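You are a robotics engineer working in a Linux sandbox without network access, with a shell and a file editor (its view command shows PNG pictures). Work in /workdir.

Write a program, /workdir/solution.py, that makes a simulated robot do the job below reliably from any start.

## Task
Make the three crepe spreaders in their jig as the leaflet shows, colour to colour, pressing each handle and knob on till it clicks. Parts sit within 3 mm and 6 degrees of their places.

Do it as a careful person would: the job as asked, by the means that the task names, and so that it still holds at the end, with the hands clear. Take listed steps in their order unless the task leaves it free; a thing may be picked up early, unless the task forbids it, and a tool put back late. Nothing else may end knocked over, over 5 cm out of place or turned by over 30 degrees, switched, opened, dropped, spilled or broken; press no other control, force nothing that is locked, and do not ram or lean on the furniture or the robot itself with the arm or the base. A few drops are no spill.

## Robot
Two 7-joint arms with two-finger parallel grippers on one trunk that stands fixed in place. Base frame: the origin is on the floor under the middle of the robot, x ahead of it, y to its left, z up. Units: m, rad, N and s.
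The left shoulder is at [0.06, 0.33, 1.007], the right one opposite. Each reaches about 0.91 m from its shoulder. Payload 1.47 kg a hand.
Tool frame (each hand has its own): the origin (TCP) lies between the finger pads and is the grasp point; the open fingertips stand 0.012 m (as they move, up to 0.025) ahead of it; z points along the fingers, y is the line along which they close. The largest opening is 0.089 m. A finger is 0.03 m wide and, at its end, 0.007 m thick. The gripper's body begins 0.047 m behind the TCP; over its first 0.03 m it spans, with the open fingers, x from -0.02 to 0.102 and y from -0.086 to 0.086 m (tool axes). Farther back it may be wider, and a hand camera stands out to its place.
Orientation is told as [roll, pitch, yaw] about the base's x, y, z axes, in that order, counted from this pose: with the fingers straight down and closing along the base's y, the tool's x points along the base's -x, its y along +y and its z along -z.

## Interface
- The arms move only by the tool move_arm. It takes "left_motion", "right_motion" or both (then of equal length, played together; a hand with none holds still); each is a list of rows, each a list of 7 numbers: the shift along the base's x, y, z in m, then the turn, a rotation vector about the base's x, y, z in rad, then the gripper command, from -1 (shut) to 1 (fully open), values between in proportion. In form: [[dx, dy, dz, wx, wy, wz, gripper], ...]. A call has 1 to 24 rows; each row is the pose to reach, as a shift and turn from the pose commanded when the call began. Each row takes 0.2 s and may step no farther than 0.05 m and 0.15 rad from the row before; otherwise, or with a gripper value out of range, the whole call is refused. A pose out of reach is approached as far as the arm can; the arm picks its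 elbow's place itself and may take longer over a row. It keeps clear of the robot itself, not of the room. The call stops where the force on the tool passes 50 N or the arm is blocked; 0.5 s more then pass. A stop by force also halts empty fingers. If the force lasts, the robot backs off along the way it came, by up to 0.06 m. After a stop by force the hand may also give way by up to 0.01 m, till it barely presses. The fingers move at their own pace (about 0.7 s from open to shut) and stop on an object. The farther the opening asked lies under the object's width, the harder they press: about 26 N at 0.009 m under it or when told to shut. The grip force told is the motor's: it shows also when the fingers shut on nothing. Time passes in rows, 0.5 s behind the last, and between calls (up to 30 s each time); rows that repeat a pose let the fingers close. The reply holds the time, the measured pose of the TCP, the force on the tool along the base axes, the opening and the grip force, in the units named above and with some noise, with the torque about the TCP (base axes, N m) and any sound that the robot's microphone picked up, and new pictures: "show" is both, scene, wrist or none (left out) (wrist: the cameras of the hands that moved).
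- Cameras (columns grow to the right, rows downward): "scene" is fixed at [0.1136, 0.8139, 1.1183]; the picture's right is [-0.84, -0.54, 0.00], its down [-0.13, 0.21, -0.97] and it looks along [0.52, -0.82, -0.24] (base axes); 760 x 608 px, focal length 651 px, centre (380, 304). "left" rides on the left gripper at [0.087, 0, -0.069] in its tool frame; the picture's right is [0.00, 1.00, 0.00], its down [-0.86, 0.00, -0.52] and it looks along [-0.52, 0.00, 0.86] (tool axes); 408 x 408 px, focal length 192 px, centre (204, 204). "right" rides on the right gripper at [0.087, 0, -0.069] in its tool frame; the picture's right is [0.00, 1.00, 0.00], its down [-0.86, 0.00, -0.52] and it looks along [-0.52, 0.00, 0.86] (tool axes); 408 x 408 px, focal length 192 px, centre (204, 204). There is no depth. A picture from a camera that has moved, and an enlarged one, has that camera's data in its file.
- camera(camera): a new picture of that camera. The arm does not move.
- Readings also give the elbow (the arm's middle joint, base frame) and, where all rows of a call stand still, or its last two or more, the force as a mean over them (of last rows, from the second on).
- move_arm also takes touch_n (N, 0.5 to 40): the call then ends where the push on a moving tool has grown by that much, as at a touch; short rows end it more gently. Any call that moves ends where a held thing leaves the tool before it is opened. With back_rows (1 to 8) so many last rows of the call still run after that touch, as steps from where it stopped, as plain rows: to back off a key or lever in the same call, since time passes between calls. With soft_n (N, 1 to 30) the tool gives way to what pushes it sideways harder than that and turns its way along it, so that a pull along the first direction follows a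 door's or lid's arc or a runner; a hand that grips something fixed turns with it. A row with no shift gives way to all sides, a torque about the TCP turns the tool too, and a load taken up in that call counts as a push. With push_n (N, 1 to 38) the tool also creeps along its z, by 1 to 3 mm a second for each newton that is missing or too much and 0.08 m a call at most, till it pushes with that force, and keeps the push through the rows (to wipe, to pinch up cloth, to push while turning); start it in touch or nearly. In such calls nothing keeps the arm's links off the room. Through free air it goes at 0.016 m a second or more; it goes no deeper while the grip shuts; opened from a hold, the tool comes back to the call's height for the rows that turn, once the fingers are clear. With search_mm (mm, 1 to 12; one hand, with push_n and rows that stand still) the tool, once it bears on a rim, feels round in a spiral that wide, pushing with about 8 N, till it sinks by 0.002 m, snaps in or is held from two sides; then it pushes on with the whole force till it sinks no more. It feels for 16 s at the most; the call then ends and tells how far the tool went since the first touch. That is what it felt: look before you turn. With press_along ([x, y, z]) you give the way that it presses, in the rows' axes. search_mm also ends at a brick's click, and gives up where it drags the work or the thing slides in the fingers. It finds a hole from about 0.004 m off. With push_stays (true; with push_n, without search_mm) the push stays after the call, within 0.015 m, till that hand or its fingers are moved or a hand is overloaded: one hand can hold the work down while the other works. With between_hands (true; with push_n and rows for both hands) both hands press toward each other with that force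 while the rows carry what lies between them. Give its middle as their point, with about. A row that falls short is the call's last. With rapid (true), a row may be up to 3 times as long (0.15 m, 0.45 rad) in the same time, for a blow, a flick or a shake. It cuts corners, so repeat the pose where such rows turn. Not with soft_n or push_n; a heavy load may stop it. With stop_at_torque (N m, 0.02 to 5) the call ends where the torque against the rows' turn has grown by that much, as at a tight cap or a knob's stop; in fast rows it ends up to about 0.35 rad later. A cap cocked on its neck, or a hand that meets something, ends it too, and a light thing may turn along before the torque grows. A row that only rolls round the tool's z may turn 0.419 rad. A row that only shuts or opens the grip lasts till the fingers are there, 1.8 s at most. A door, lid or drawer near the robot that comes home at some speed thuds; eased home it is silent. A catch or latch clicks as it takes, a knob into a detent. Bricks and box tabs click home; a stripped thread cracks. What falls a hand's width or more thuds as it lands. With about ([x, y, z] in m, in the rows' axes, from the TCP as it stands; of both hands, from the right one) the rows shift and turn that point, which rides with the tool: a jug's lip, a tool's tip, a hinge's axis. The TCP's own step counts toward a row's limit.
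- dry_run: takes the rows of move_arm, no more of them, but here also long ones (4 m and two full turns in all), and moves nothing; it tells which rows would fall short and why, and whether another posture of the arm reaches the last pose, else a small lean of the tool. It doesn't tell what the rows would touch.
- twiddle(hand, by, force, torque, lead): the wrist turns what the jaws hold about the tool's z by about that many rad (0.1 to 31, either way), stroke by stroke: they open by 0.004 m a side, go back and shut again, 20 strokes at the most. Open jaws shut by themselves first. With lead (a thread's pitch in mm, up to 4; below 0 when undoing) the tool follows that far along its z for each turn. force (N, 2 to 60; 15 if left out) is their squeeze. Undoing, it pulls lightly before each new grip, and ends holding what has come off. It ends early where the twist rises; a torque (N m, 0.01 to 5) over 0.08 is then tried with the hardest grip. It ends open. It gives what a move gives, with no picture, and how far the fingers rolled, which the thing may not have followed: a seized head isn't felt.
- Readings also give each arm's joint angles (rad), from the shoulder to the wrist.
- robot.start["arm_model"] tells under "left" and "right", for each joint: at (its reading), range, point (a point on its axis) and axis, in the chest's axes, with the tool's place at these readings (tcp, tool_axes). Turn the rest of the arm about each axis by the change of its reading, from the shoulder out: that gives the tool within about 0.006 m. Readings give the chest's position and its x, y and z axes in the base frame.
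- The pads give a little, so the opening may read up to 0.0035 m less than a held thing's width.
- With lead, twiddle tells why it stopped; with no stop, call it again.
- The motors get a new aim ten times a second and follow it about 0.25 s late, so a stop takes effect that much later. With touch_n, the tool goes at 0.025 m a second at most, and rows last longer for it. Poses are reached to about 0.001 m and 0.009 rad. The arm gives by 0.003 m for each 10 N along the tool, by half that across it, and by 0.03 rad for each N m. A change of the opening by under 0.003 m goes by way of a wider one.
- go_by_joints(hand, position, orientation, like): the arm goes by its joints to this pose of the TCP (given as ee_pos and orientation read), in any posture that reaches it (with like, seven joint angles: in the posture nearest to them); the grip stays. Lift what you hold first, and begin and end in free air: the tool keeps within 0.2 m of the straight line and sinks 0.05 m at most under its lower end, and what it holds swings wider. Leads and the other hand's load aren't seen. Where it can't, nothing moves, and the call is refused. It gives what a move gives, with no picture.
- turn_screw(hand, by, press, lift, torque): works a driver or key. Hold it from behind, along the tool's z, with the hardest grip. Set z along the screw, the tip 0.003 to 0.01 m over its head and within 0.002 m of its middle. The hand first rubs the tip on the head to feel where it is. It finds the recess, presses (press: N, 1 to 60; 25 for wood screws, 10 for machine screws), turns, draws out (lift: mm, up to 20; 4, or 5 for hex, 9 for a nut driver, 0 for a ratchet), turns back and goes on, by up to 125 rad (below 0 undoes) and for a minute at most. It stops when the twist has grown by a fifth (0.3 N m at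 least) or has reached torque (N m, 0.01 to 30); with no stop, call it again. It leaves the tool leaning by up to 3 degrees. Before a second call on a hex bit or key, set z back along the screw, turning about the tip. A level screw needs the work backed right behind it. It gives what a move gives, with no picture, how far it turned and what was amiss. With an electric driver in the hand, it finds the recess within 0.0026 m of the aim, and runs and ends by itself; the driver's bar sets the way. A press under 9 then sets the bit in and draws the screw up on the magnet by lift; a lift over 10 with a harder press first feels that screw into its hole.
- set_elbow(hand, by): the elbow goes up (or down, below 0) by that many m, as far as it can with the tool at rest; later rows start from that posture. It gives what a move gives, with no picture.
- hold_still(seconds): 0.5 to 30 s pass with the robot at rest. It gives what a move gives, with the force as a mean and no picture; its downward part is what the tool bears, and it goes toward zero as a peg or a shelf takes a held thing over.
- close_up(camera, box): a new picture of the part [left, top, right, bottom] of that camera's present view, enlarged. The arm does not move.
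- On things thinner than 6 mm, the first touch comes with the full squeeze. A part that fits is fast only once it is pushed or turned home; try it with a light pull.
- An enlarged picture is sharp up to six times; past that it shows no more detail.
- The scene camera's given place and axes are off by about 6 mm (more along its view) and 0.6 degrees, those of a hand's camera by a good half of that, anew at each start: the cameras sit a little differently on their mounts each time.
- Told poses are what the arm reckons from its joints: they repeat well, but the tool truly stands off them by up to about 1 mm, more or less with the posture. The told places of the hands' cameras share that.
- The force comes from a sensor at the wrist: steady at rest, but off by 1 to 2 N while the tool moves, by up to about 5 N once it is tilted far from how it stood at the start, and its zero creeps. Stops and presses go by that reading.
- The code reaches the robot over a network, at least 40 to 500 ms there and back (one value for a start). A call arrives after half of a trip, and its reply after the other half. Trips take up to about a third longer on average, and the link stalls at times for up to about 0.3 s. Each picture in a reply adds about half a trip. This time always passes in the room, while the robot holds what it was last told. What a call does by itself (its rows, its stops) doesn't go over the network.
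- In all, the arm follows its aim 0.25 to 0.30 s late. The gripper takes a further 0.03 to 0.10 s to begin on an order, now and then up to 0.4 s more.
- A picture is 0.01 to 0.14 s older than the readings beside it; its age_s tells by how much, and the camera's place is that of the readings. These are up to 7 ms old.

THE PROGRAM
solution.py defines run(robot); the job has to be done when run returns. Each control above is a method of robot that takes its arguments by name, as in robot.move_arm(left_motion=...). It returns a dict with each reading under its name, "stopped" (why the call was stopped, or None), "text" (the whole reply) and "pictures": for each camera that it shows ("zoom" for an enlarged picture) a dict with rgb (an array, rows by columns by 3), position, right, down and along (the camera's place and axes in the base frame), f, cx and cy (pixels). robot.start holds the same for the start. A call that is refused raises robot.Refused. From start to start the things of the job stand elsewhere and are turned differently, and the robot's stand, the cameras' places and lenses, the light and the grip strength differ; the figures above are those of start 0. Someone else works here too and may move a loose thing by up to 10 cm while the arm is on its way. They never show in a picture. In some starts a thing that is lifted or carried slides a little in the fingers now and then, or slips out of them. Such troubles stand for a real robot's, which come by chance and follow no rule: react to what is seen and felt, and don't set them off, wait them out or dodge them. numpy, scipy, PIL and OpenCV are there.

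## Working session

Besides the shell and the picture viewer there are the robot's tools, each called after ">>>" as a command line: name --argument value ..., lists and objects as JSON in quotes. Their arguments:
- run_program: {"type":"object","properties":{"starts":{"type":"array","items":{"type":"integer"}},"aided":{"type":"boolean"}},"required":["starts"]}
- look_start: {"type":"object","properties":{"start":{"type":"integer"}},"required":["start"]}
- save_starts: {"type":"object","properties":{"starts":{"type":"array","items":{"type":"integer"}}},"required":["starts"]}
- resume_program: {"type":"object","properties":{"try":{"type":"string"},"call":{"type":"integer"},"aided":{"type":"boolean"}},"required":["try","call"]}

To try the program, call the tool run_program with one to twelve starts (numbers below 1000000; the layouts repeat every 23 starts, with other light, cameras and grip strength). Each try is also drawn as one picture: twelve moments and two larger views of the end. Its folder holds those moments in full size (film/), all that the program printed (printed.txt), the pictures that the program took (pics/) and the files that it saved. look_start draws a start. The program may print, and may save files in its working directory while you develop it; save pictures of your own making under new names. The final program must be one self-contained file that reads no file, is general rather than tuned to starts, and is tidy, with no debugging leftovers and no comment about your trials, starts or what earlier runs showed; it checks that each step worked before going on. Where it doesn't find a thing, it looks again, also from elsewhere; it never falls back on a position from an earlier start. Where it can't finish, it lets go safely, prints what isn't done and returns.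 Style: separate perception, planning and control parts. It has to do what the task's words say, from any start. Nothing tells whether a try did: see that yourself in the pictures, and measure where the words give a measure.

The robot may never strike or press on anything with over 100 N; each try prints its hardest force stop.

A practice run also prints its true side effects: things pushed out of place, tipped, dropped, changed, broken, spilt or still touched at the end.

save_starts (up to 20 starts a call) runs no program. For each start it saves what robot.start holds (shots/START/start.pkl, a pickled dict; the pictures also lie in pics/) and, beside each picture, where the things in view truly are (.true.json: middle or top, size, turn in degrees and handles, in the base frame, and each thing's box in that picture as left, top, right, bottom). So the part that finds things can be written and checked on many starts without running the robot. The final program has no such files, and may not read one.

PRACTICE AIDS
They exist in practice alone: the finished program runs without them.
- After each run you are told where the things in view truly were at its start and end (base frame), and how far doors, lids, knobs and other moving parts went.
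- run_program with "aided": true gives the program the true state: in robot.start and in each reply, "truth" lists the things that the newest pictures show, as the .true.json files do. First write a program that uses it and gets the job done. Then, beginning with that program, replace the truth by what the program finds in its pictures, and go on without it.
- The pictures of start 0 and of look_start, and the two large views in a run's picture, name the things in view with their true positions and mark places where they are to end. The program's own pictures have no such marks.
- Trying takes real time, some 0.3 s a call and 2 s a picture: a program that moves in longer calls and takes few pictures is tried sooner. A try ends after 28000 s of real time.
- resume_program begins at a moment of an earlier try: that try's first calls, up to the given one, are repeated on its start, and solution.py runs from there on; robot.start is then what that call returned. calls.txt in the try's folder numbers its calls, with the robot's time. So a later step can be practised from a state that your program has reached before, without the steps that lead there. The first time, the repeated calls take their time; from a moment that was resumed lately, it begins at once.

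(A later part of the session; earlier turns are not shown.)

View /workdir/runs/007_start2/film.png

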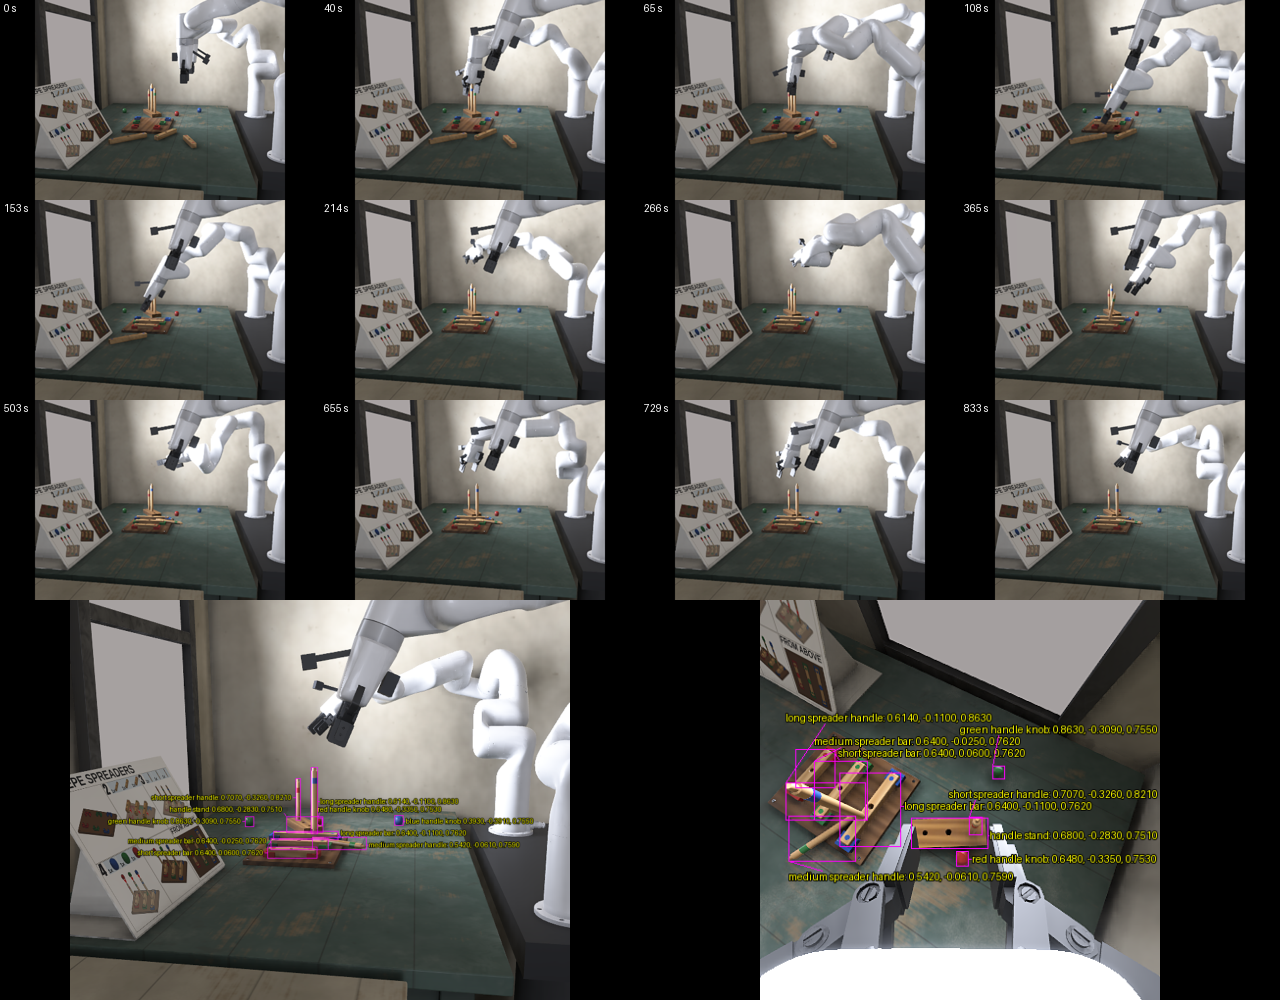

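```bash
cd /workdir; sed -n 165,300p runs/007_start2/printed.txt | cut -c1-250
```

```text
[ 197.5]    #110 l J   p=[0.4695, 0.4202, 1.0803] w=0.0415 F=[0.4, -0.4, 0.0] q=[-0.16 -0.51 -0.05  2.33 -0.03  0.92  0.01] 
[ 200.4]    #111 r J   p=[0.6983, -0.3821, 1.0582] w=0.0418 F=[-0.7, 0.7, -0.6] q=[-0.74  0.91  0.67  0.92  0.58  1.62 -1.71] STOP stopped (right hand): the arm was blocked; the commanded pose is now the measured one
[ 203.2]    #112 r J   p=[0.4699, -0.4204, 1.0799] w=0.0418 F=[-0.3, 0.1, 0.1] q=[-0.16 -0.51 -0.05  2.34 -0.03  0.92  0.  ] 
[ 206.4]    #113 r J   p=[0.7001, -0.3787, 1.0682] w=0.0418 F=[-0.8, 0.8, -0.4] q=[-0.73  0.93  0.69  0.88  0.59  1.64 -1.74] STOP stopped (right hand): the arm was blocked (forearm on something outside); the commanded pose is now the measur
red handle: the arm could not take its posture
[ 206.4] RECOVER
[ 206.4] FIT_PART red handle
[ 206.4] PICK red handle ('right', array([1.47, 1.15]), array([-0.    , -0.0068,  0.0681]), 0.033, array([-0.76,  0.94,  0.7 ,  0.9 ,  0.58,  1.64, -1.73])) (0.9s)
[ 208.2]    #114 r J   p=[0.7, -0.3784, 1.0682] w=0.0418 F=[-0.8, 1.0, -0.8] q=[-0.74  0.94  0.7   0.88  0.59  1.65 -1.73] 
[ 211.1]    #115 r J   p=[0.4698, -0.4206, 1.0797] w=0.0425 F=[-0.1, -0.1, 0.1] q=[-0.16 -0.51 -0.05  2.34 -0.02  0.92  0.  ] 
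[ 214.2]    #116 r J   p=[0.7002, -0.3773, 1.0689] w=0.0418 F=[-1.0, 0.8, -0.4] q=[-0.73  0.94  0.7   0.87  0.59  1.65 -1.73] STOP stopped (right hand): the arm was blocked; the commanded pose is now the measured one
red handle: the arm could not take its posture
[ 214.2] RECOVER
[ 214.2] FIT_PART red handle
[ 214.2] PICK red handle ('right', array([1.47, 1.15]), array([-0.    , -0.0068,  0.0681]), 0.033, array([-0.76,  0.94,  0.7 ,  0.9 ,  0.58,  1.64, -1.73])) (0.9s)
[ 216.0]    #117 r J   p=[0.7002, -0.3783, 1.0655] w=0.0425 F=[-0.9, 0.8, -0.4] q=[-0.74  0.94  0.7   0.89  0.59  1.64 -1.73] 
[ 218.9]    #118 r J   p=[0.4696, -0.4201, 1.0798] w=0.0425 F=[-0.2, 0.1, 0.1] q=[-0.16 -0.51 -0.05  2.34 -0.03  0.92  0.01] 
[ 221.9]    #119 r J   p=[0.699, -0.3788, 1.0681] w=0.0425 F=[-0.7, 2.3, -0.3] q=[-0.73  0.93  0.69  0.88  0.59  1.65 -1.73] STOP stopped (right hand): the arm was blocked; the commanded pose is now the measured one
red handle: the arm could not take its posture
[ 221.9] RECOVER
[ 221.9] FIT_PART red handle
[ 221.9] PICK red handle ('right', array([1.47, 1.15]), array([-0.    , -0.0068,  0.0681]), 0.033, array([-0.76,  0.94,  0.7 ,  0.9 ,  0.58,  1.64, -1.73])) (0.9s)
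[ 223.7]    #120 r J   p=[0.7, -0.3784, 1.0689] w=0.0425 F=[-0.8, 0.8, -0.5] q=[-0.73  0.94  0.69  0.88  0.59  1.65 -1.73] 
[ 226.5]    #121 r J   p=[0.4695, -0.4202, 1.0796] w=0.0425 F=[-0.1, 0.1, 0.0] q=[-0.16 -0.52 -0.05  2.34 -0.03  0.91  0.01] 
[ 229.4]    #122 r J   p=[0.6991, -0.3815, 1.0593] w=0.0425 F=[-0.5, 1.5, 0.1] q=[-0.73  0.92  0.67  0.91  0.58  1.63 -1.71] STOP stopped (right hand): the force on the tool passed its limit at 50 N (the readings are from after the stop); t
red handle: the arm could not take its posture
[ 229.4] RECOVER
[ 229.4] FIT_PART red handle
[ 229.4] PICK red handle ('right', array([1.47, 1.15]), array([-0.    , -0.0068,  0.0681]), 0.033, array([-0.76,  0.94,  0.7 ,  0.9 ,  0.58,  1.64, -1.73])) (0.9s)
[ 231.3]    #123 r J   p=[0.6989, -0.3791, 1.0678] w=0.0418 F=[-0.8, 0.9, -0.5] q=[-0.74  0.93  0.69  0.89  0.59  1.64 -1.73] 
[ 234.1]    #124 r J   p=[0.4695, -0.4205, 1.0803] w=0.0418 F=[0.2, 0.0, 0.0] q=[-0.16 -0.51 -0.05  2.34 -0.02  0.92  0.  ] 
[ 237.0]    #125 r J   p=[0.6983, -0.3817, 1.0585] w=0.0418 F=[-0.9, -0.4, -0.6] q=[-0.74  0.91  0.67  0.92  0.58  1.63 -1.7 ] STOP stopped (right hand): the force on the tool passed its limit at 50 N (the readings are from after the stop); t
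red handle: the arm could not take its posture
[ 237.0] RECOVER
[ 237.0] FIT_PART red handle
[ 237.0] PICK red handle ('right', array([1.47, 1.15]), array([-0.    , -0.0068,  0.0681]), 0.033, array([-0.76,  0.94,  0.7 ,  0.9 ,  0.58,  1.64, -1.73])) (0.9s)
[ 239.1]    #126 r J   p=[0.6992, -0.3784, 1.0689] w=0.0418 F=[-0.6, 0.8, -0.5] q=[-0.74  0.93  0.69  0.89  0.6   1.64 -1.73] STOP stopped (right hand): the arm was blocked (forearm on something outside); the commanded pose is now the measur
[ 242.0]    #127 r J   p=[0.4698, -0.4203, 1.0804] w=0.0418 F=[0.1, -0.1, 0.3] q=[-0.16 -0.51 -0.05  2.33 -0.03  0.92  0.01] 
[ 244.8]    #128 r J   p=[0.6995, -0.3791, 1.0693] w=0.0418 F=[-0.7, 1.0, -0.3] q=[-0.74  0.93  0.69  0.89  0.59  1.64 -1.74] 
red handle: the arm could not take its posture
[ 244.8] RECOVER
[ 244.8] FIT_PART red handle
[ 244.8] PICK red handle ('right', array([1.47, 1.15]), array([-0.    , -0.0068,  0.0681]), 0.033, array([-0.76,  0.94,  0.7 ,  0.9 ,  0.58,  1.64, -1.73])) (1.0s)
[ 246.7]    #129 r J   p=[0.6995, -0.379, 1.0682] w=0.0418 F=[-0.7, 0.8, -0.5] q=[-0.74  0.93  0.69  0.89  0.59  1.64 -1.74] 
[ 249.6]    #130 r J   p=[0.4696, -0.4201, 1.0795] w=0.0418 F=[0.1, 0.0, 0.0] q=[-0.16 -0.51 -0.05  2.34 -0.02  0.92  0.  ] 
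[ 252.6]    #131 r J   p=[0.6998, -0.3785, 1.067] w=0.0418 F=[-0.6, 0.8, -0.6] q=[-0.73  0.94  0.68  0.88  0.59  1.65 -1.74] STOP stopped (right hand): the arm was blocked; the commanded pose is now the measured one
red handle: the arm could not take its posture
[ 252.6] RECOVER
[ 252.6] FIT_PART red handle
[ 252.6] PICK red handle ('right', array([1.47, 1.15]), array([-0.    , -0.0068,  0.0681]), 0.033, array([-0.76,  0.94,  0.7 ,  0.9 ,  0.58,  1.64, -1.73])) (1.0s)
[ 254.5]    #132 r J   p=[0.6995, -0.3782, 1.0673] w=0.0418 F=[-0.6, 0.8, -0.6] q=[-0.73  0.94  0.69  0.87  0.59  1.66 -1.73] 
[ 257.4]    #133 r J   p=[0.4698, -0.4202, 1.0799] w=0.0418 F=[-0.1, 0.1, -0.1] q=[-0.16 -0.51 -0.05  2.33 -0.02  0.92  0.  ] 
[ 260.3]    #134 r J   p=[0.6987, -0.3811, 1.0599] w=0.0425 F=[-0.5, 0.8, -0.5] q=[-0.73  0.92  0.67  0.9   0.58  1.64 -1.7 ] STOP stopped (right hand): the arm was blocked; the commanded pose is now the measured one
red handle: the arm could not take its posture
[ 260.3] RECOVER
[ 260.3] FIT_PART green handle
[ 260.3] PICK green handle ('left', array([-0.99,  1.16]), array([-0.0048,  0.0048,  0.0781]), 0.035, array([ 0.06,  0.66,  0.74,  1.67, -0.65, -0.14,  0.13])) (1.0s)
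[ 264.0]    #135 r J   p=[0.4701, -0.4194, 1.0799] w=0.0425 F=[0.0, 0.0, 0.1] q=[-0.16 -0.51 -0.05  2.34 -0.03  0.92  0.01] 
[ 266.4]    #136 l J   p=[0.6164, -0.1852, 1.0599] w=0.0415 F=[0.0, -1.7, 1.0] q=[ 0.07  0.66  0.73  1.67 -0.62 -0.15  0.11] 
[ 269.1]    #137 l 10 [  -0.1    0.1 -193.4]  p=[0.6162, -0.1847, 0.8668] w=0.0347 F=[-0.3, -1.6, 0.9] q=[ 0.34  0.96  0.37  1.67 -0.5  -0.53 -0.02] 
[ 270.0]    #138 l 1 [0. 0. 0.] {'show': 'wrist'} p=[0.6161, -0.1847, 0.867] w=0.0347 F=[-0.2, -1.4, 0.8] 
[ 270.0]  find_again green handle v[25] p=[ 0.6523 -0.2411  0.7623] z=[-0.002  0.005  1.   ] yaw=-10.1 sup=0.76 pnt=0.80 n=94 TRUE c=[0.653, -0.241, 0.831] tilt=0 err=[-0.8  0.2  0.3] (0.0s)
[ 273.6]    #139 l 14 [ 32.1 -50.5 -26.7] {'touch_n': 6} p=[0.6479, -0.2357, 0.8396] w=0.0347 F=[-0.4, -1.9, 0.9] q=[ 0.44  1.17  0.38  1.32 -0.46 -0.4  -0.04] 
[ 274.5]    #140 l 1 [0.3 0.5 0.7]  p=[0.6493, -0.2352, 0.8406] w=0.0347 F=[-0.3, -1.4, 1.3] 
[ 275.4]    #141 l 1 [-1.1  0.  -0.3]  p=[0.6477, -0.2348, 0.8405] w=0.0347 F=[0.0, -1.5, 0.7] 
[ 276.3]    #142 l 1 [ 0.5 -0.4 -0.2]  p=[0.6472, -0.2349, 0.8406] w=0.0347 F=[0.1, -1.9, 1.0] 
[ 277.6]    #143 l 2 [0. 0. 0.]  p=[0.648, -0.2357, 0.841] w=0.0143 F=[0.3, -1.7, 1.8] 
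[ 279.1]    #144 l 4 [ 0.  0. 40.]  p=[0.648, -0.2355, 0.8797] w=0.0143 F=[0.1, -1.7, 0.5] 
[ 280.0]    #145 l 1 [0. 0. 0.] {'show': 'wrist'} p=[0.648, -0.2357, 0.8799] w=0.0143 F=[-0.1, -1.6, 0.6] 
[ 280.0]  find_held green handle v[26] p=[ 0.6519 -0.2406  0.8008] z=[-0.001 -0.002  1.   ] yaw=-10.1 sup=0.74 pnt=0.82 n=84 TRUE c=[0.653, -0.241, 0.87] tilt=0 err=[-1.2  0.3 -0.2] (0.3s)
[ 280.0] INSERT
[ 280.0] BRING
[ 283.6]    #147 l 11 [-29.2 233.6  10.9]  p=[0.6184, -0.0017, 0.8913] w=0.0143 F=[0.0, -2.2, 1.0] q=[ 0.12  0.64  0.28  2.16 -0.5  -0.76  0.03] 
[ 284.5]    #148 l 1 [0. 0. 0.] {'show': 'wrist'} p=[0.6186, -0.002, 0.8912] w=0.0143 F=[0.2, -2.0, 0.6] 
[ 284.5]  find_held green handle v[27] p=[ 0.6229 -0.0069  0.8116] z=[0.007 0.001 1.   ] yaw=-0.0 sup=0.85 pnt=0.76 n=95 TRUE c=[0.624, -0.007, 0.881] tilt=0 err=[-0.6  0.2 -0.4] (0.3s)
[ 284.5]  find_again green bar v[27] p=[ 0.6394 -0.0253  0.7717] z=[ 0.004 -0.001  1.   ] yaw=0.0 sup=0.88 pnt=0.75 n=14 TRUE c=[0.64, -0.025, 0.762] tilt=0 err=[-0.6 -0.3 -0.3] (0.0s)
[ 287.0]    #149 l 7 [ 16.2 -18.5 -21.9] {'touch_n': 6} p=[0.6352, -0.0203, 0.8691] w=0.0143 F=[-0.3, -1.8, 1.0] 
[ 287.9]    #150 l 1 [0. 0. 0.] {'show': 'wrist'} p=[0.6351, -0.0202, 0.8693] w=0.0143 F=[-0.4, -1.9, 0.9] 
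[ 287.9]  find_held green handle v[28, 29] p=[ 0.6393 -0.0248  0.7893] z=[ 0.012 -0.002  1.   ] yaw=-0.0 sup=0.86 pnt=0.81 n=125 TRUE c=[0.641, -0.025, 0.859] tilt=0 err=[-0.9  0.  -0.7] (0.4s)
[ 287.9]  find_again green bar v[28, 29] p=[ 0.6395 -0.0258  0.7716] z=[ 0.004 -0.     1.   ] yaw=0.6 sup=0.96 pnt=0.86 n=51 TRUE c=[0.64, -0.025, 0.762] tilt=0 err=[-0.6 -0.8 -0.4] (0.0s)
[ 289.6]    #152 l 1 [-0.4 -0.9  0.3]  p=[0.6346, -0.021, 0.8691] w=0.0143 F=[0.0, -1.8, 1.0] 
[ 290.5]    #153 l 1 [ 0.1 -0.1  0.5]  p=[0.6347, -0.0212, 0.8708] w=0.0143 F=[0.5, -1.7, 0.7] 
[ 291.4]    #154 l 1 [-0.   0.1 -1.2]  p=[0.6346, -0.0209, 0.8687] w=0.0143 F=[-0.1, -2.0, 0.8] 
[ 291.4] LOWER
[ 293.3]    #155 l 9 [  0.    0.  -21.1] {'touch_n': 5} p=[0.6345, -0.0209, 0.8622] w=0.0143 F=[0.4, -1.5, 1.5] STOP stopped in row 6 (left hand): the force on the tool changed by as much as was asked; the commanded pose now li
[ 294.2]    #156 l 1 [-0.1  0.   0. ]  p=[0.6345, -0.0211, 0.8624] w=0.0143 F=[0.1, -1.9, 1.1] 
[ 295.8]    #157 l 6 [  0.    0.  -14.8] {'touch_n': 8} p=[0.6351, -0.0212, 0.8616] w=0.0143 F=[-0.1, -1.8, 0.8] STOP stopped in row 4 (left hand): the force on the tool changed by as much as was asked; the commanded pose now li
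[ 296.6]    #158 l 1 [ 0.6 -0.1  0. ]  p=[0.6351, -0.0211, 0.8616] w=0.0143 F=[0.1, -1.6, 0.5] 
[ 296.6] LOWER -> False
[ 297.7]    #159 l 2 [0. 0. 8.] {'touch_n': 6} p=[0.635, -0.0213, 0.8698] w=0.0143 F=[0.2, -1.8, 0.7] 
[ 298.6]    #160 l 1 [-0.3  0.2 -0.2] {'touch_n': 6} p=[0.6351, -0.0212, 0.8699] w=0.0143 F=[0.1, -1.5, 0.6] 
[ 299.5]    #161 l 1 [0. 0. 0.] {'show': 'wrist'} p=[0.6351, -0.0213, 0.8697] w=0.0143 F=[0.0, -1.6, 0.4] 
[ 299.5]  find_held green handle v[30, 31] p=[ 0.6389 -0.0254  0.7901] z=[ 0.017 -0.011  1.   ] yaw=0.8 sup=0.84 pnt=0.76 n=121 TRUE c=[0.641, -0.026, 0.86] tilt=1 err=[-0.9 -0.2 -0.9] (0.4s)
[ 299.5]  find_again green bar v[30, 31] p=[ 0.6387 -0.0267  0.7716] z=[ 0.004 -0.     1.   ] yaw=0.7 sup=1.00 pnt=0.83 n=51 TRUE c=[0.64, -0.025, 0.762] tilt=0 err=[-1.3 -1.7 -0.4] (0.0s)
[ 301.3]    #163 l 1 [-1.2 -0.4 -0.6]  p=[0.6339, -0.0213, 0.8687] w=0.0143 F=[-0.1, -2.1, 1.0] 
[ 302.2]    #164 l 1 [ 0.  -0.4  0.4]  p=[0.634, -0.0213, 0.8688] w=0.0143 F=[-0.3, -2.2, 0.9] 
[ 303.1]    #165 l 1 [-0.1 -0.4  0.3]  p=[0.633, -0.0227, 0.87] w=0.0143 F=[-0.4, -2.1, 0.8] 
[ 303.1] LOWER
[ 304.9]    #166 l 10 [  0.    0.  -22.9] {'touch_n': 5} p=[0.6339, -0.0224, 0.8628] w=0.0143 F=[-0.3, -2.0, 1.5] q=[ 0.18  0.77  0.26  2.05 -0.44 -0.79 -0.02] STOP stopped in row 6 (left hand): the force on the tool changed by as much as was asked; 
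[ 305.9]    #167 l 1 [0.9 0.3 0. ]  p=[0.6347, -0.0221, 0.8624] w=0.0143 F=[-0.1, -1.5, 0.7] 
[ 307.4]    #168 l 7 [  0.    0.  -15.3] {'touch_n': 8} p=[0.6352, -0.0222, 0.8617] w=0.0143 F=[0.0, -2.0, 0.9] STOP stopped in row 4 (left hand): the force on the tool changed by as much as was asked; the commanded pose now li
[ 308.3]    #169 l 1 [ 0.5 -0.1  0. ]  p=[0.6353, -0.0224, 0.8619] w=0.0143 F=[-0.1, -1.7, 0.8] 
[ 308.3] LOWER -> False
[ 309.4]    #170 l 2 [0.  0.  7.2] {'touch_n': 6} p=[0.6353, -0.0224, 0.8688] w=0.0143 F=[-0.4, -2.1, 0.5] 
[ 310.3]    #171 l 1 [-1.4  0.7  0.3] {'touch_n': 6} p=[0.6339, -0.0214, 0.8699] w=0.0143 F=[-0.2, -1.8, 0.6] 
[ 311.2]    #172 l 1 [0. 0. 0.] {'show': 'wrist'} p=[0.6337, -0.0216, 0.8695] w=0.0143 F=[-0.1, -1.8, 0.6] 
[ 311.2]  find_held green handle v[32, 33] p=[ 0.6379 -0.0253  0.7906] z=[ 0.012 -0.011  1.   ] yaw=0.8 sup=0.82 pnt=0.74 n=121 TRUE c=[0.639, -0.027, 0.86] tilt=0 err=[-0.3  1.  -0.4] (0.3s)
[ 311.2]  find_again green bar v[32, 33] p=[ 0.6389 -0.0264  0.7716] z=[0.004 0.    1.   ] yaw=0.8 sup=1.00 pnt=0.86 n=52 TRUE c=[0.64, -0.025, 0.762] tilt=0 err=[-1.1 -1.4 -0.4] (0.0s)
[ 312.8]    #174 l 1 [ 0.4 -0.2 -1. ]  p=[0.6336, -0.0214, 0.8679] w=0.0143 F=[0.1, -1.6, 1.0] 
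[ 313.7]    #175 l 1 [ 0.5 -0.4  0.6]  p=[0.6346, -0.0214, 0.8692] w=0.0143 F=[-0.2, -2.1, 0.5] 
[ 314.6]    #176 l 1 [-0.5 -0.4 -0.7]  p=[0.6339, -0.0227, 0.868] w=0.0143 F=[0.0, -1.9, 0.7] 
[ 314.6] LOWER
[ 316.4]    #177 l 9 [  0.    0.  -21.5] {'touch_n': 5} p=[0.6341, -0.0231, 0.8626] w=0.0143 F=[0.6, -1.7, 1.3] STOP stopped in row 6 (left hand): the force on the tool changed by as much as was asked; the commanded pose now li
[ 317.2]    #178 l 1 [ 0.2 -0.4  0. ]  p=[0.6341, -0.0231, 0.8626] w=0.0143 F=[0.1, -1.8, 1.5] 
[ 318.9]    #179 l 7 [  0.    0.  -16.1] {'touch_n': 8} p=[0.6345, -0.0229, 0.8623] w=0.0143 F=[-0.3, -1.9, 2.1] STOP stopped in row 5 (left hand): the force on the tool changed by as much as was asked; the commanded pose now li
[ 319.8]    #180 l 1 [0.4 0.2 0. ]  p=[0.6345, -0.0229, 0.8623] w=0.0143 F=[-0.1, -2.0, 2.0] 
[ 319.8] LOWER -> False
[ 320.9]    #181 l 2 [0.  0.  6.2] {'touch_n': 6} p=[0.6346, -0.0226, 0.8679] w=0.0143 F=[-0.2, -1.9, 1.1] 
[ 321.8]    #182 l 1 [-0.5  0.8  0.6] {'touch_n': 6} p=[0.6346, -0.0215, 0.8691] w=0.0143 F=[-0.1, -1.9, 1.2] 
[ 322.7]    #183 l 1 [0. 0. 0.] {'show': 'wrist'} p=[0.6346, -0.0216, 0.8691] w=0.0143 F=[-0.3, -1.9, 0.8] 
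[ 322.7]  find_held green handle v[34, 35] p=[ 0.6382 -0.025   0.7899] z=[ 0.015 -0.013  1.   ] yaw=0.8 sup=0.80 pnt=0.78 n=121 TRUE c=[0.64, -0.027, 0.86] tilt=0 err=[-0.7  1.1 -1.1] (0.3s)
[ 322.7]  find_again green bar v[34, 35] p=[ 0.6388 -0.0266  0.7716] z=[0.004 0.    1.   ] yaw=0.8 sup=0.98 pnt=0.83 n=49 TRUE c=[0.64, -0.025, 0.762] tilt=0 err=[-1.2 -1.6 -0.4] (0.0s)
[ 324.3]    #185 l 1 [-0.3 -0.5 -0.4]  p=[0.6339, -0.0224, 0.8681] w=0.0143 F=[0.1, -1.9, 0.9] 
[ 325.2]    #186 l 1 [0.4 0.3 0.6]  p=[0.6339, -0.0215, 0.8691] w=0.0143 F=[-0.1, -1.8, 0.9] 
[ 326.1]    #187 l 1 [ 0.4 -0.6 -0.4]  p=[0.6349, -0.0223, 0.8693] w=0.0143 F=[0.1, -2.1, 1.0] 
[ 326.1] LOWER
[ 327.9]    #188 l 10 [  0.    0.  -22.6] {'touch_n': 5} p=[0.6349, -0.0223, 0.8623] w=0.0143 F=[0.2, -1.9, 1.3] q=[ 0.18  0.8   0.26  2.04 -0.42 -0.83 -0.04] STOP stopped in row 6 (left hand): the force on the tool changed by as much as was asked; t
[ 328.8]    #189 l 1 [0. 0. 0.]  p=[0.6348, -0.0223, 0.8623] w=0.0143 F=[0.0, -1.8, 1.6] 
[ 330.4]    #190 l 7 [  0.    0.  -15.6] {'touch_n': 8} p=[0.6349, -0.0224, 0.8622] w=0.0143 F=[-0.2, -1.5, 2.3] STOP stopped in row 4 (left hand): the force on the tool changed by as much as was asked; the commanded pose now li
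[ 331.3]    #191 l 1 [ 0.1 -0.1  0. ]  p=[0.6349, -0.0224, 0.8623] w=0.0143 F=[0.0, -1.9, 1.7] 
[ 331.3] LOWER -> False
[ 332.4]    #192 l 2 [0.  0.  6.4] {'touch_n': 6} p=[0.6349, -0.0232, 0.869] w=0.0143 F=[0.0, -2.0, 0.8] 
green handle: it didn't go in
[ 332.4] RECOVER
[ 333.9]    #193 l 24 [   0.    0. -120.] {'touch_n': 6} p=[0.6349, -0.0232, 0.8622] w=0.0143 F=[-0.6, -1.7, 2.1] q=[ 0.18  0.8   0.26  2.04 -0.42 -0.83 -0.04] STOP stopped in row 4 (left hand): the force on the tool changed by as much as was asked; 
[ 333.9] RELEASE
```

```bash
cd /workdir && wc -l src/*.py && cat src/a_head.py src/b_shapes.py
```

```text
  122 src/a_head.py
  251 src/b_shapes.py
  378 src/c_percept.py
  361 src/d_plan.py
  102 src/e_hand.py
  324 src/f_job.py
   87 src/z_dev.py
 1625 total
"""Assemble three crepe spreaders in their jig: first the bars, then the handles, then the knobs.

Parts of the program:
  shapes      what the things look like and how much room they take
  perception  finds the things in the hand cameras' pictures and fits their outlines
  planning    chooses grasps and clear paths with a model of the arms
  control     moves the hands, and checks every step by sight, force and sound

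Poses are 4 x 4 matrices in the base frame. Units: m, rad, N.
"""
import re
from collections import namedtuple
from itertools import islice, product

import cv2
import numpy as np
from scipy.optimize import least_squares
from scipy.spatial.transform import Rotation

# ======================================================================================
# Geometry
# ======================================================================================

X, Y, Z = np.eye(3)


def turn(vector):
    """Rotation matrix of a rotation vector."""
    return cv2.Rodrigues(np.asarray(vector, float))[0]


def turn_vector(matrix):
    return Rotation.from_matrix(matrix).as_rotvec()


def pose(position=(0, 0, 0), rotation=None):
    result = np.eye(4)
    result[:3, 3] = position
    if rotation is not None:
        result[:3, :3] = rotation
    return result


def inverse(frame):
    return pose(-frame[:3, 3] @ frame[:3, :3], frame[:3, :3].T)


def carry(frame, points):
    """Points given in a frame, told in that frame's parent."""
    return np.asarray(points) @ frame[:3, :3].T + frame[:3, 3]


def shifted(frame, shift):
    return pose(frame[:3, 3] + shift, frame[:3, :3])


def unit(vectors):
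    return vectors / (np.linalg.norm(vectors, axis=-1, keepdims=True) + 1e-12)


def wrap(angle):
    return (angle + np.pi) % (2 * np.pi) - np.pi


def heading_of(vector):
    return np.arctan2(vector[1], vector[0])


def angle_between(a, b):
    return float(np.arccos(np.clip(unit(a) @ unit(b), -1, 1)))


def shortest_turn(a, b):
    """The smallest rotation that takes direction a to direction b."""
    return turn(unit(np.cross(a, b)) * angle_between(a, b))


def ramp(value, low, high):
    return np.clip((value - low) / (high - low), 0, 1)


class Boxes:
    """A set of turned boxes, each a frame and three half sizes."""

    def __init__(self, boxes):
        boxes = list(boxes)
        frames = np.array([frame for frame, _ in boxes]).reshape(-1, 4, 4)
        self.half = np.array([half for _, half in boxes]).reshape(-1, 3)
        self.axes = frames[:, :3, :3].transpose(1, 0, 2).reshape(3, -1)
        self.offset = np.einsum('bi,bij->bj', frames[:, :3, 3], frames[:, :3, :3])

    def local(self, points):
        return (points @ self.axes).reshape(len(points), -1, 3) - self.offset

    def distance(self, points):
        """Signed distance of each point from the nearest box."""
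        if not len(self.half):
            return np.ones(len(points))
        over = np.abs(self.local(points)) - self.half
        outside = np.sqrt(np.square(np.maximum(over, 0)).sum(-1))
        return (outside + np.minimum(over.max(-1), 0)).min(1)

    def hide(self, eye, points):
        """Whether a box lies between the eye and each point."""
        if not len(self.half) or not len(points):
            return np.zeros(len(points), bool)
        start = self.local(eye[None])
        way = self.local(points + 0.002 * unit(eye - points)) - start + 1e-12
        a, b = (-self.half - start) / way, (self.half - start) / way
        enter, leave = np.minimum(a, b).max(-1), np.maximum(a, b).min(-1)
        return ((enter < leave) & (enter < 1) & (leave > 0)).any(1)


def box(low, high):
    low, high = np.minimum(low, high), np.maximum(low, high)
    return pose((low + high) / 2), (high - low) / 2


def placed(frame, boxes):
    return [(frame @ inner, half) for inner, half in boxes]


# ======================================================================================
# Shapes
#
# A part's z points up when it is assembled, and its origin is where it meets the part
# below: the middle of a bar's top, a handle's lower shoulder, a knob's base.
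# ======================================================================================

RED, GREEN, BLUE, WOOD, DARK = range(5)
COLOURS = {RED: 'red', GREEN: 'green', BLUE: 'blue'}

TABLE = 0.74
BOARD = 0.012
BOARD_HALF = (0.115, 0.135)
CRADLE_TOP = 0.026
SLOT = {RED: 0.085, GREEN: 0.0, BLUE: -0.085}
STAND_HALF = (0.08, 0.03)
STAND_TOP = 0.022
LEAFLET_WIDTH, LEAFLET_HEIGHT, LEAFLET_LEAN = 0.427, 0.295, 0.43

BAR_WIDTH, BAR_HEIGHT = 0.022, 0.020
BAR_LENGTH = {RED: 0.12, GREEN: 0.15, BLUE: 0.18}
HOLE_RADIUS = {RED: 0.0041, GREEN: 0.0051, BLUE: 0.0061}
DOT_RADIUS, DOT_INSET = 0.0055, 0.014

HANDLE_LENGTH = {RED: 0.12, GREEN: 0.14, BLUE: 0.16}
HANDLE_RADIUS = {RED: 0.0065, GREEN: 0.0075, BLUE: 0.0085}
TENON, PEG = 0.012, 0.010
BAND = (0.034, 0.018)

KNOB_PROFILE = ((0.0, 0.0085), (0.0045, 0.0115), (0.011, 0.013), (0.018, 0.013),
                (0.0235, 0.011), (0.0275, 0.007), (0.029, 0.002))
KNOB_RADIUS, KNOB_HEIGHT, KNOB_MIDDLE = 0.013, 0.029, 0.0145

FULL_OPENING = 0.0888
CAMERA_MOUNT = np.array([0.087, 0, -0.069])

Ring = namedtuple('Ring', 'points tangent inward facing paint')


class Shape:
    """What is known of a thing before it is seen, in its own frame.

    pieces   convex point sets with their paint; together they give the outline
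    rings    painted or drilled circles on the surface
    band     (low z, high z, paint) of a stretch of the outline with another paint
    anchors  (point, paint): the middles of its patches of colour
    probes   (x, y, z, radius, paint): points for a quick test of a guessed pose
    boxes    the room it takes as an obstacle
    balls    (x, y, z, radius): the room it takes when it is carried
    """

    def __init__(self, pieces=(), rings=(), band=None, anchors=(), probes=(), boxes=(), balls=()):
        self.pieces, self.rings, self.band = list(pieces), list(rings), band
        self.anchors = [(np.array(point, float), paint) for point, paint in anchors]
        self.probes = np.array(probes, float).reshape(-1, 5)
        self.boxes = list(boxes)
        self.balls = np.array(balls, float).reshape(-1, 4)


def spokes(count):
    angles = np.arange(count) * 2 * np.pi / count
    return np.column_stack([np.cos(angles), np.sin(angles), np.zeros(count)])


def lathe(profile):
    return np.vstack([spokes(48) * radius + Z * z for z, radius in profile])


def flat_ring(centre, radius, paint, facing=Z):
    out = spokes(24)
    return Ring(out * radius + centre, np.cross(Z, out), -out, np.tile(facing, (24, 1)), paint)


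def round_ring(z, radius, inward, paint):
    out = spokes(48)
    return Ring(out * radius + Z * z, np.cross(Z, out), np.tile(inward, (48, 1)), out, paint)


def bar_shape(colour):
    half = np.array([BAR_LENGTH[colour], BAR_WIDTH, BAR_HEIGHT]) / 2
    middle, edge = -Z * half[2], 0.002
    ball = unit(np.array([d for d in product((0, 1, 2), repeat=3) if any(d)], float))
    body = np.vstack([(half - edge + edge * ball) * signs for signs in product((-1, 1), repeat=3)])
    dots = [X * side * (half[0] - DOT_INSET) for side in (-1, 1)]
    spine = np.linspace(0.014, half[0] - 0.026, 4)
    return Shape(
        pieces=[(body + middle, WOOD)],
        rings=[flat_ring(dot, DOT_RADIUS, colour) for dot in dots]
        + [flat_ring(-0.0015 * Z, HOLE_RADIUS[colour], DARK)],
        anchors=[(dots[1], colour)],
        probes=[(*dot, 0, colour) for dot in dots for _ in range(4)]
        + [(side * x, 0, -0.006, 0.012, WOOD) for x in spine for side in (-1, 1)],
        boxes=[(pose(middle), half)],
        balls=[(x, y, z, 0.005) for x in np.linspace(0.004 - half[0], half[0] - 0.004, 19)
               for y in (-0.0065, 0.0065) for z in (-0.015, -0.005)])


def handle_shape(colour):
    length, radius = HANDLE_LENGTH[colour], HANDLE_RADIUS[colour]
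    tenon, peg = radius - 0.0027, radius - 0.0035
    low, high = length - BAND[0], length - BAND[1]
    spine = [*np.linspace(0.005, low - 0.008, 10), length - 0.011, length - 0.005]
    return Shape(
        pieces=[(lathe([(0, radius), (length, radius)]), WOOD),
                (lathe([(-TENON, tenon - 0.001), (0.0015 - TENON, tenon), (0, tenon)]), WOOD),
                (lathe([(length, peg), (length + PEG - 0.0015, peg), (length + PEG, peg - 0.001)]), WOOD)],
        rings=[round_ring(low, radius, Z, colour), round_ring(high, radius, -Z, colour)],
        band=(low, high, colour),
        anchors=[(Z * (low + high) / 2, colour)],
        probes=[(0, 0, z, radius, WOOD) for z in spine]
        + [(0, 0, z, 0, colour) for z in np.linspace(low + 0.004, high - 0.004, 3)],
        boxes=[box((-radius, -radius, -TENON), (radius, radius, length + PEG))],
        balls=[(0, 0, z, radius) for z in np.linspace(radius, length + PEG - radius, 16)]
        + [(0, 0, tenon - TENON, tenon)])


def knob_shape(colour):
    return Shape(
        pieces=[(lathe(KNOB_PROFILE), colour)],
        anchors=[(Z * KNOB_MIDDLE, colour)],
        probes=[(*(0.008 * spoke + Z * KNOB_MIDDLE), 0, colour) for spoke in spokes(8)],
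        boxes=[box((-0.012, -0.012, 0), (0.012, 0.012, KNOB_HEIGHT))],
        balls=[(0, 0, z, KNOB_RADIUS) for z in (KNOB_RADIUS, KNOB_HEIGHT - KNOB_RADIUS)])


def jig_shape():
    """A board with a U-shaped cradle for each end of each bar; origin on the table, x along the bars."""
    pieces, anchors, probes = [], [], []
    boxes = [box((-BOARD_HALF[0], -BOARD_HALF[1], 0), (*BOARD_HALF, BOARD))]
    width, side_wall, end_wall, depth, chamfer = 0.0187, 0.007, 0.0087, 0.0293, 0.0025

    def section(wall):
        return [(0, BOARD), (0, CRADLE_TOP), (wall - chamfer, CRADLE_TOP),
                (wall, CRADLE_TOP - chamfer), (wall, BOARD)]

    for colour, end in product(COLOURS, (-1, 1)):
        x, y = BAR_LENGTH[colour] / 2 + 0.0093, SLOT[colour]
        walls = [[(end * (x - d), y + side * width, z) for side in (-1, 1) for d, z in section(end_wall)]]
        walls += [[(end * (x - e), y + side * (width - d), z)
                   for e in (end_wall, depth) for d, z in section(side_wall)] for side in (-1, 1)]
        for wall in map(np.array, walls):
            pieces.append((wall, colour))
            boxes.append(box(wall.min(0), wall.max(0)))
            probes.append((*wall.mean(0), 0, colour))
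        anchors.append(((end * (x - 0.012), y, 0.021), colour))
    return Shape(pieces=pieces, anchors=anchors, probes=probes, boxes=boxes)


def leaflet_shape():
    """A card that leans back along x; origin in the middle of its lower edge."""
    face = pose(rotation=turn(Y * LEAFLET_LEAN))
    card = box((-0.002, -LEAFLET_WIDTH / 2, 0), (0.03, LEAFLET_WIDTH / 2, LEAFLET_HEIGHT))
    foot = box((0.02, -LEAFLET_WIDTH / 2, 0), (0.16, LEAFLET_WIDTH / 2, 0.03))
    return Shape(boxes=placed(face, [card]) + [foot])


def stand_shape():
    return Shape(boxes=[box((-STAND_HALF[0], -STAND_HALF[1], 0), (*STAND_HALF, STAND_TOP))])


def fingertip(opening):
    """How far the fingertips stand ahead of the TCP."""
    return float(np.interp(opening, (0, 0.022, 0.044, 0.066, 0.089), (0.0245, 0.0245, 0.023, 0.019, 0.012)))


def gripper_boxes(opening):
    """The parts of a gripper that its own camera sees, in the tool frame."""
    inner, tip = opening / 2 - 0.0007, fingertip(opening)
    boxes = [box((-0.026, -0.052, -0.09), (0.029, 0.052, -0.046))]
    for side in (-1, 1):
        boxes.append(box((-0.016, side * inner, tip - 0.04), (0.016, side * (inner + 0.013), tip + 0.001)))
        boxes.append(box((-0.013, side * (inner + 0.002), -0.05), (0.013, side * (inner + 0.05), tip - 0.034)))
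    return boxes


def gripper_balls(opening):
    """Balls that fill a gripper, in the tool frame: those of the fingers, and all others."""
    inner, tip = opening / 2, fingertip(opening)
    knuckle = 0.052 + 0.42 * opening
    fingers, body = [], []
    for side in (-1, 1):
        fingers += [(x, side * (inner + 0.0035), tip - z, 0.0035)
                    for x in np.linspace(-0.0115, 0.0115, 5) for z in (0.0035, 0.01, 0.018, 0.027, 0.036)]
        fingers += [(x, side * (inner + 0.008), tip - z, 0.005) for x in (-0.004, 0.004) for z in (0.012, 0.022, 0.032)]
        body += [(0, side * y, z, 0.01) for y, z in np.linspace(
            (inner + 0.012, tip - 0.043), (knuckle - 0.01, tip - 0.072), 4)]
    body += [(0, y, -0.07, 0.026) for y in (-0.028, -0.01, 0.01, 0.028)]
    body += [(x, y, -0.057, 0.011) for x in (-0.015, 0.015) for y in (-0.04, -0.02, 0, 0.02, 0.04)]
    body += [(0, y, z, 0.036) for y in (-0.016, 0.016) for z in (-0.095, -0.125)]
    body += [(0, 0, -0.165, 0.045), (0, 0.045, -0.165, 0.014), (0, -0.045, -0.165, 0.014), (0, 0, -0.205, 0.046)]
    body += [(-0.05, y, z, 0.016) for y in (-0.009, 0.009) for z in (-0.09, -0.11)]
    body += [(0.092, 0, -0.08, 0.023), (0.07, 0, -0.098, 0.01), (0.05, 0, -0.112, 0.01)]
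    return np.array(fingers), np.array(body)


class Thing:
    """A thing on the table, and where it was last seen (None if that isn't known)."""

    def __init__(self, kind, shape, colour=None):
        self.kind, self.shape, self.colour = kind, shape, colour
        self.pose = None
        self.last_seen = np.array([0.6, 0.0, TABLE])
        self.fitted = False

    def __str__(self):
        return self.kind if self.colour is None else f'{COLOURS[self.colour]} {self.kind}'

    @property
    def middle(self):
        """The middle of the thing in its own frame."""
        return self.shape.boxes[0][0][:3, 3]

    @property
    def width(self):
        return {'bar': BAR_WIDTH, 'handle': 2 * HANDLE_RADIUS[self.colour], 'knob': 2 * KNOB_RADIUS}[self.kind]

    def apart(self, a, b):
        """How far the thing's ends move between two poses, not counting turns that leave it the same."""
        half = self.shape.boxes[0][1]
        ends = self.middle + np.outer((-1, 1), np.eye(3)[half.argmax()] * half.max())
        orders = (ends, ends[::-1]) if self.kind == 'bar' else (ends,)
        moved = min(np.linalg.norm(carry(a, ends) - carry(b, order), axis=1).max() for order in orders)
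        return max(moved, np.linalg.norm(a[:3, 2] - b[:3, 2]) * half.min())


class World:
    def __init__(self):
        self.jig = Thing('jig', jig_shape())
        self.leaflet = Thing('leaflet', leaflet_shape())
        self.stand = Thing('stand', stand_shape())
        self.bars = {c: Thing('bar', bar_shape(c), c) for c in COLOURS}
        self.handles = {c: Thing('handle', handle_shape(c), c) for c in COLOURS}
        self.knobs = {c: Thing('knob', knob_shape(c), c) for c in COLOURS}
        self.parts = [*self.bars.values(), *self.handles.values(), *self.knobs.values()]

    def boxes(self, without=()):
        return [item for thing in (self.jig, self.leaflet, self.stand, *self.parts)
                if thing.pose is not None and thing not in without
                for item in placed(thing.pose, thing.shape.boxes)]

    def base_of(self, part):
        """The thing that a part is fitted to."""
        return {'bar': self.jig, 'handle': self.bars[part.colour], 'knob': self.handles[part.colour]}[part.kind]

    def seat(self, part):
        """Where a part belongs, given where the thing below it is."""
        offset = {'bar': (0, SLOT[part.colour], BOARD + BAR_HEIGHT), 'handle': (0, 0, 0),
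                  'knob': (0, 0, HANDLE_LENGTH[part.colour])}[part.kind]
        return self.base_of(part).pose @ pose(offset)
```

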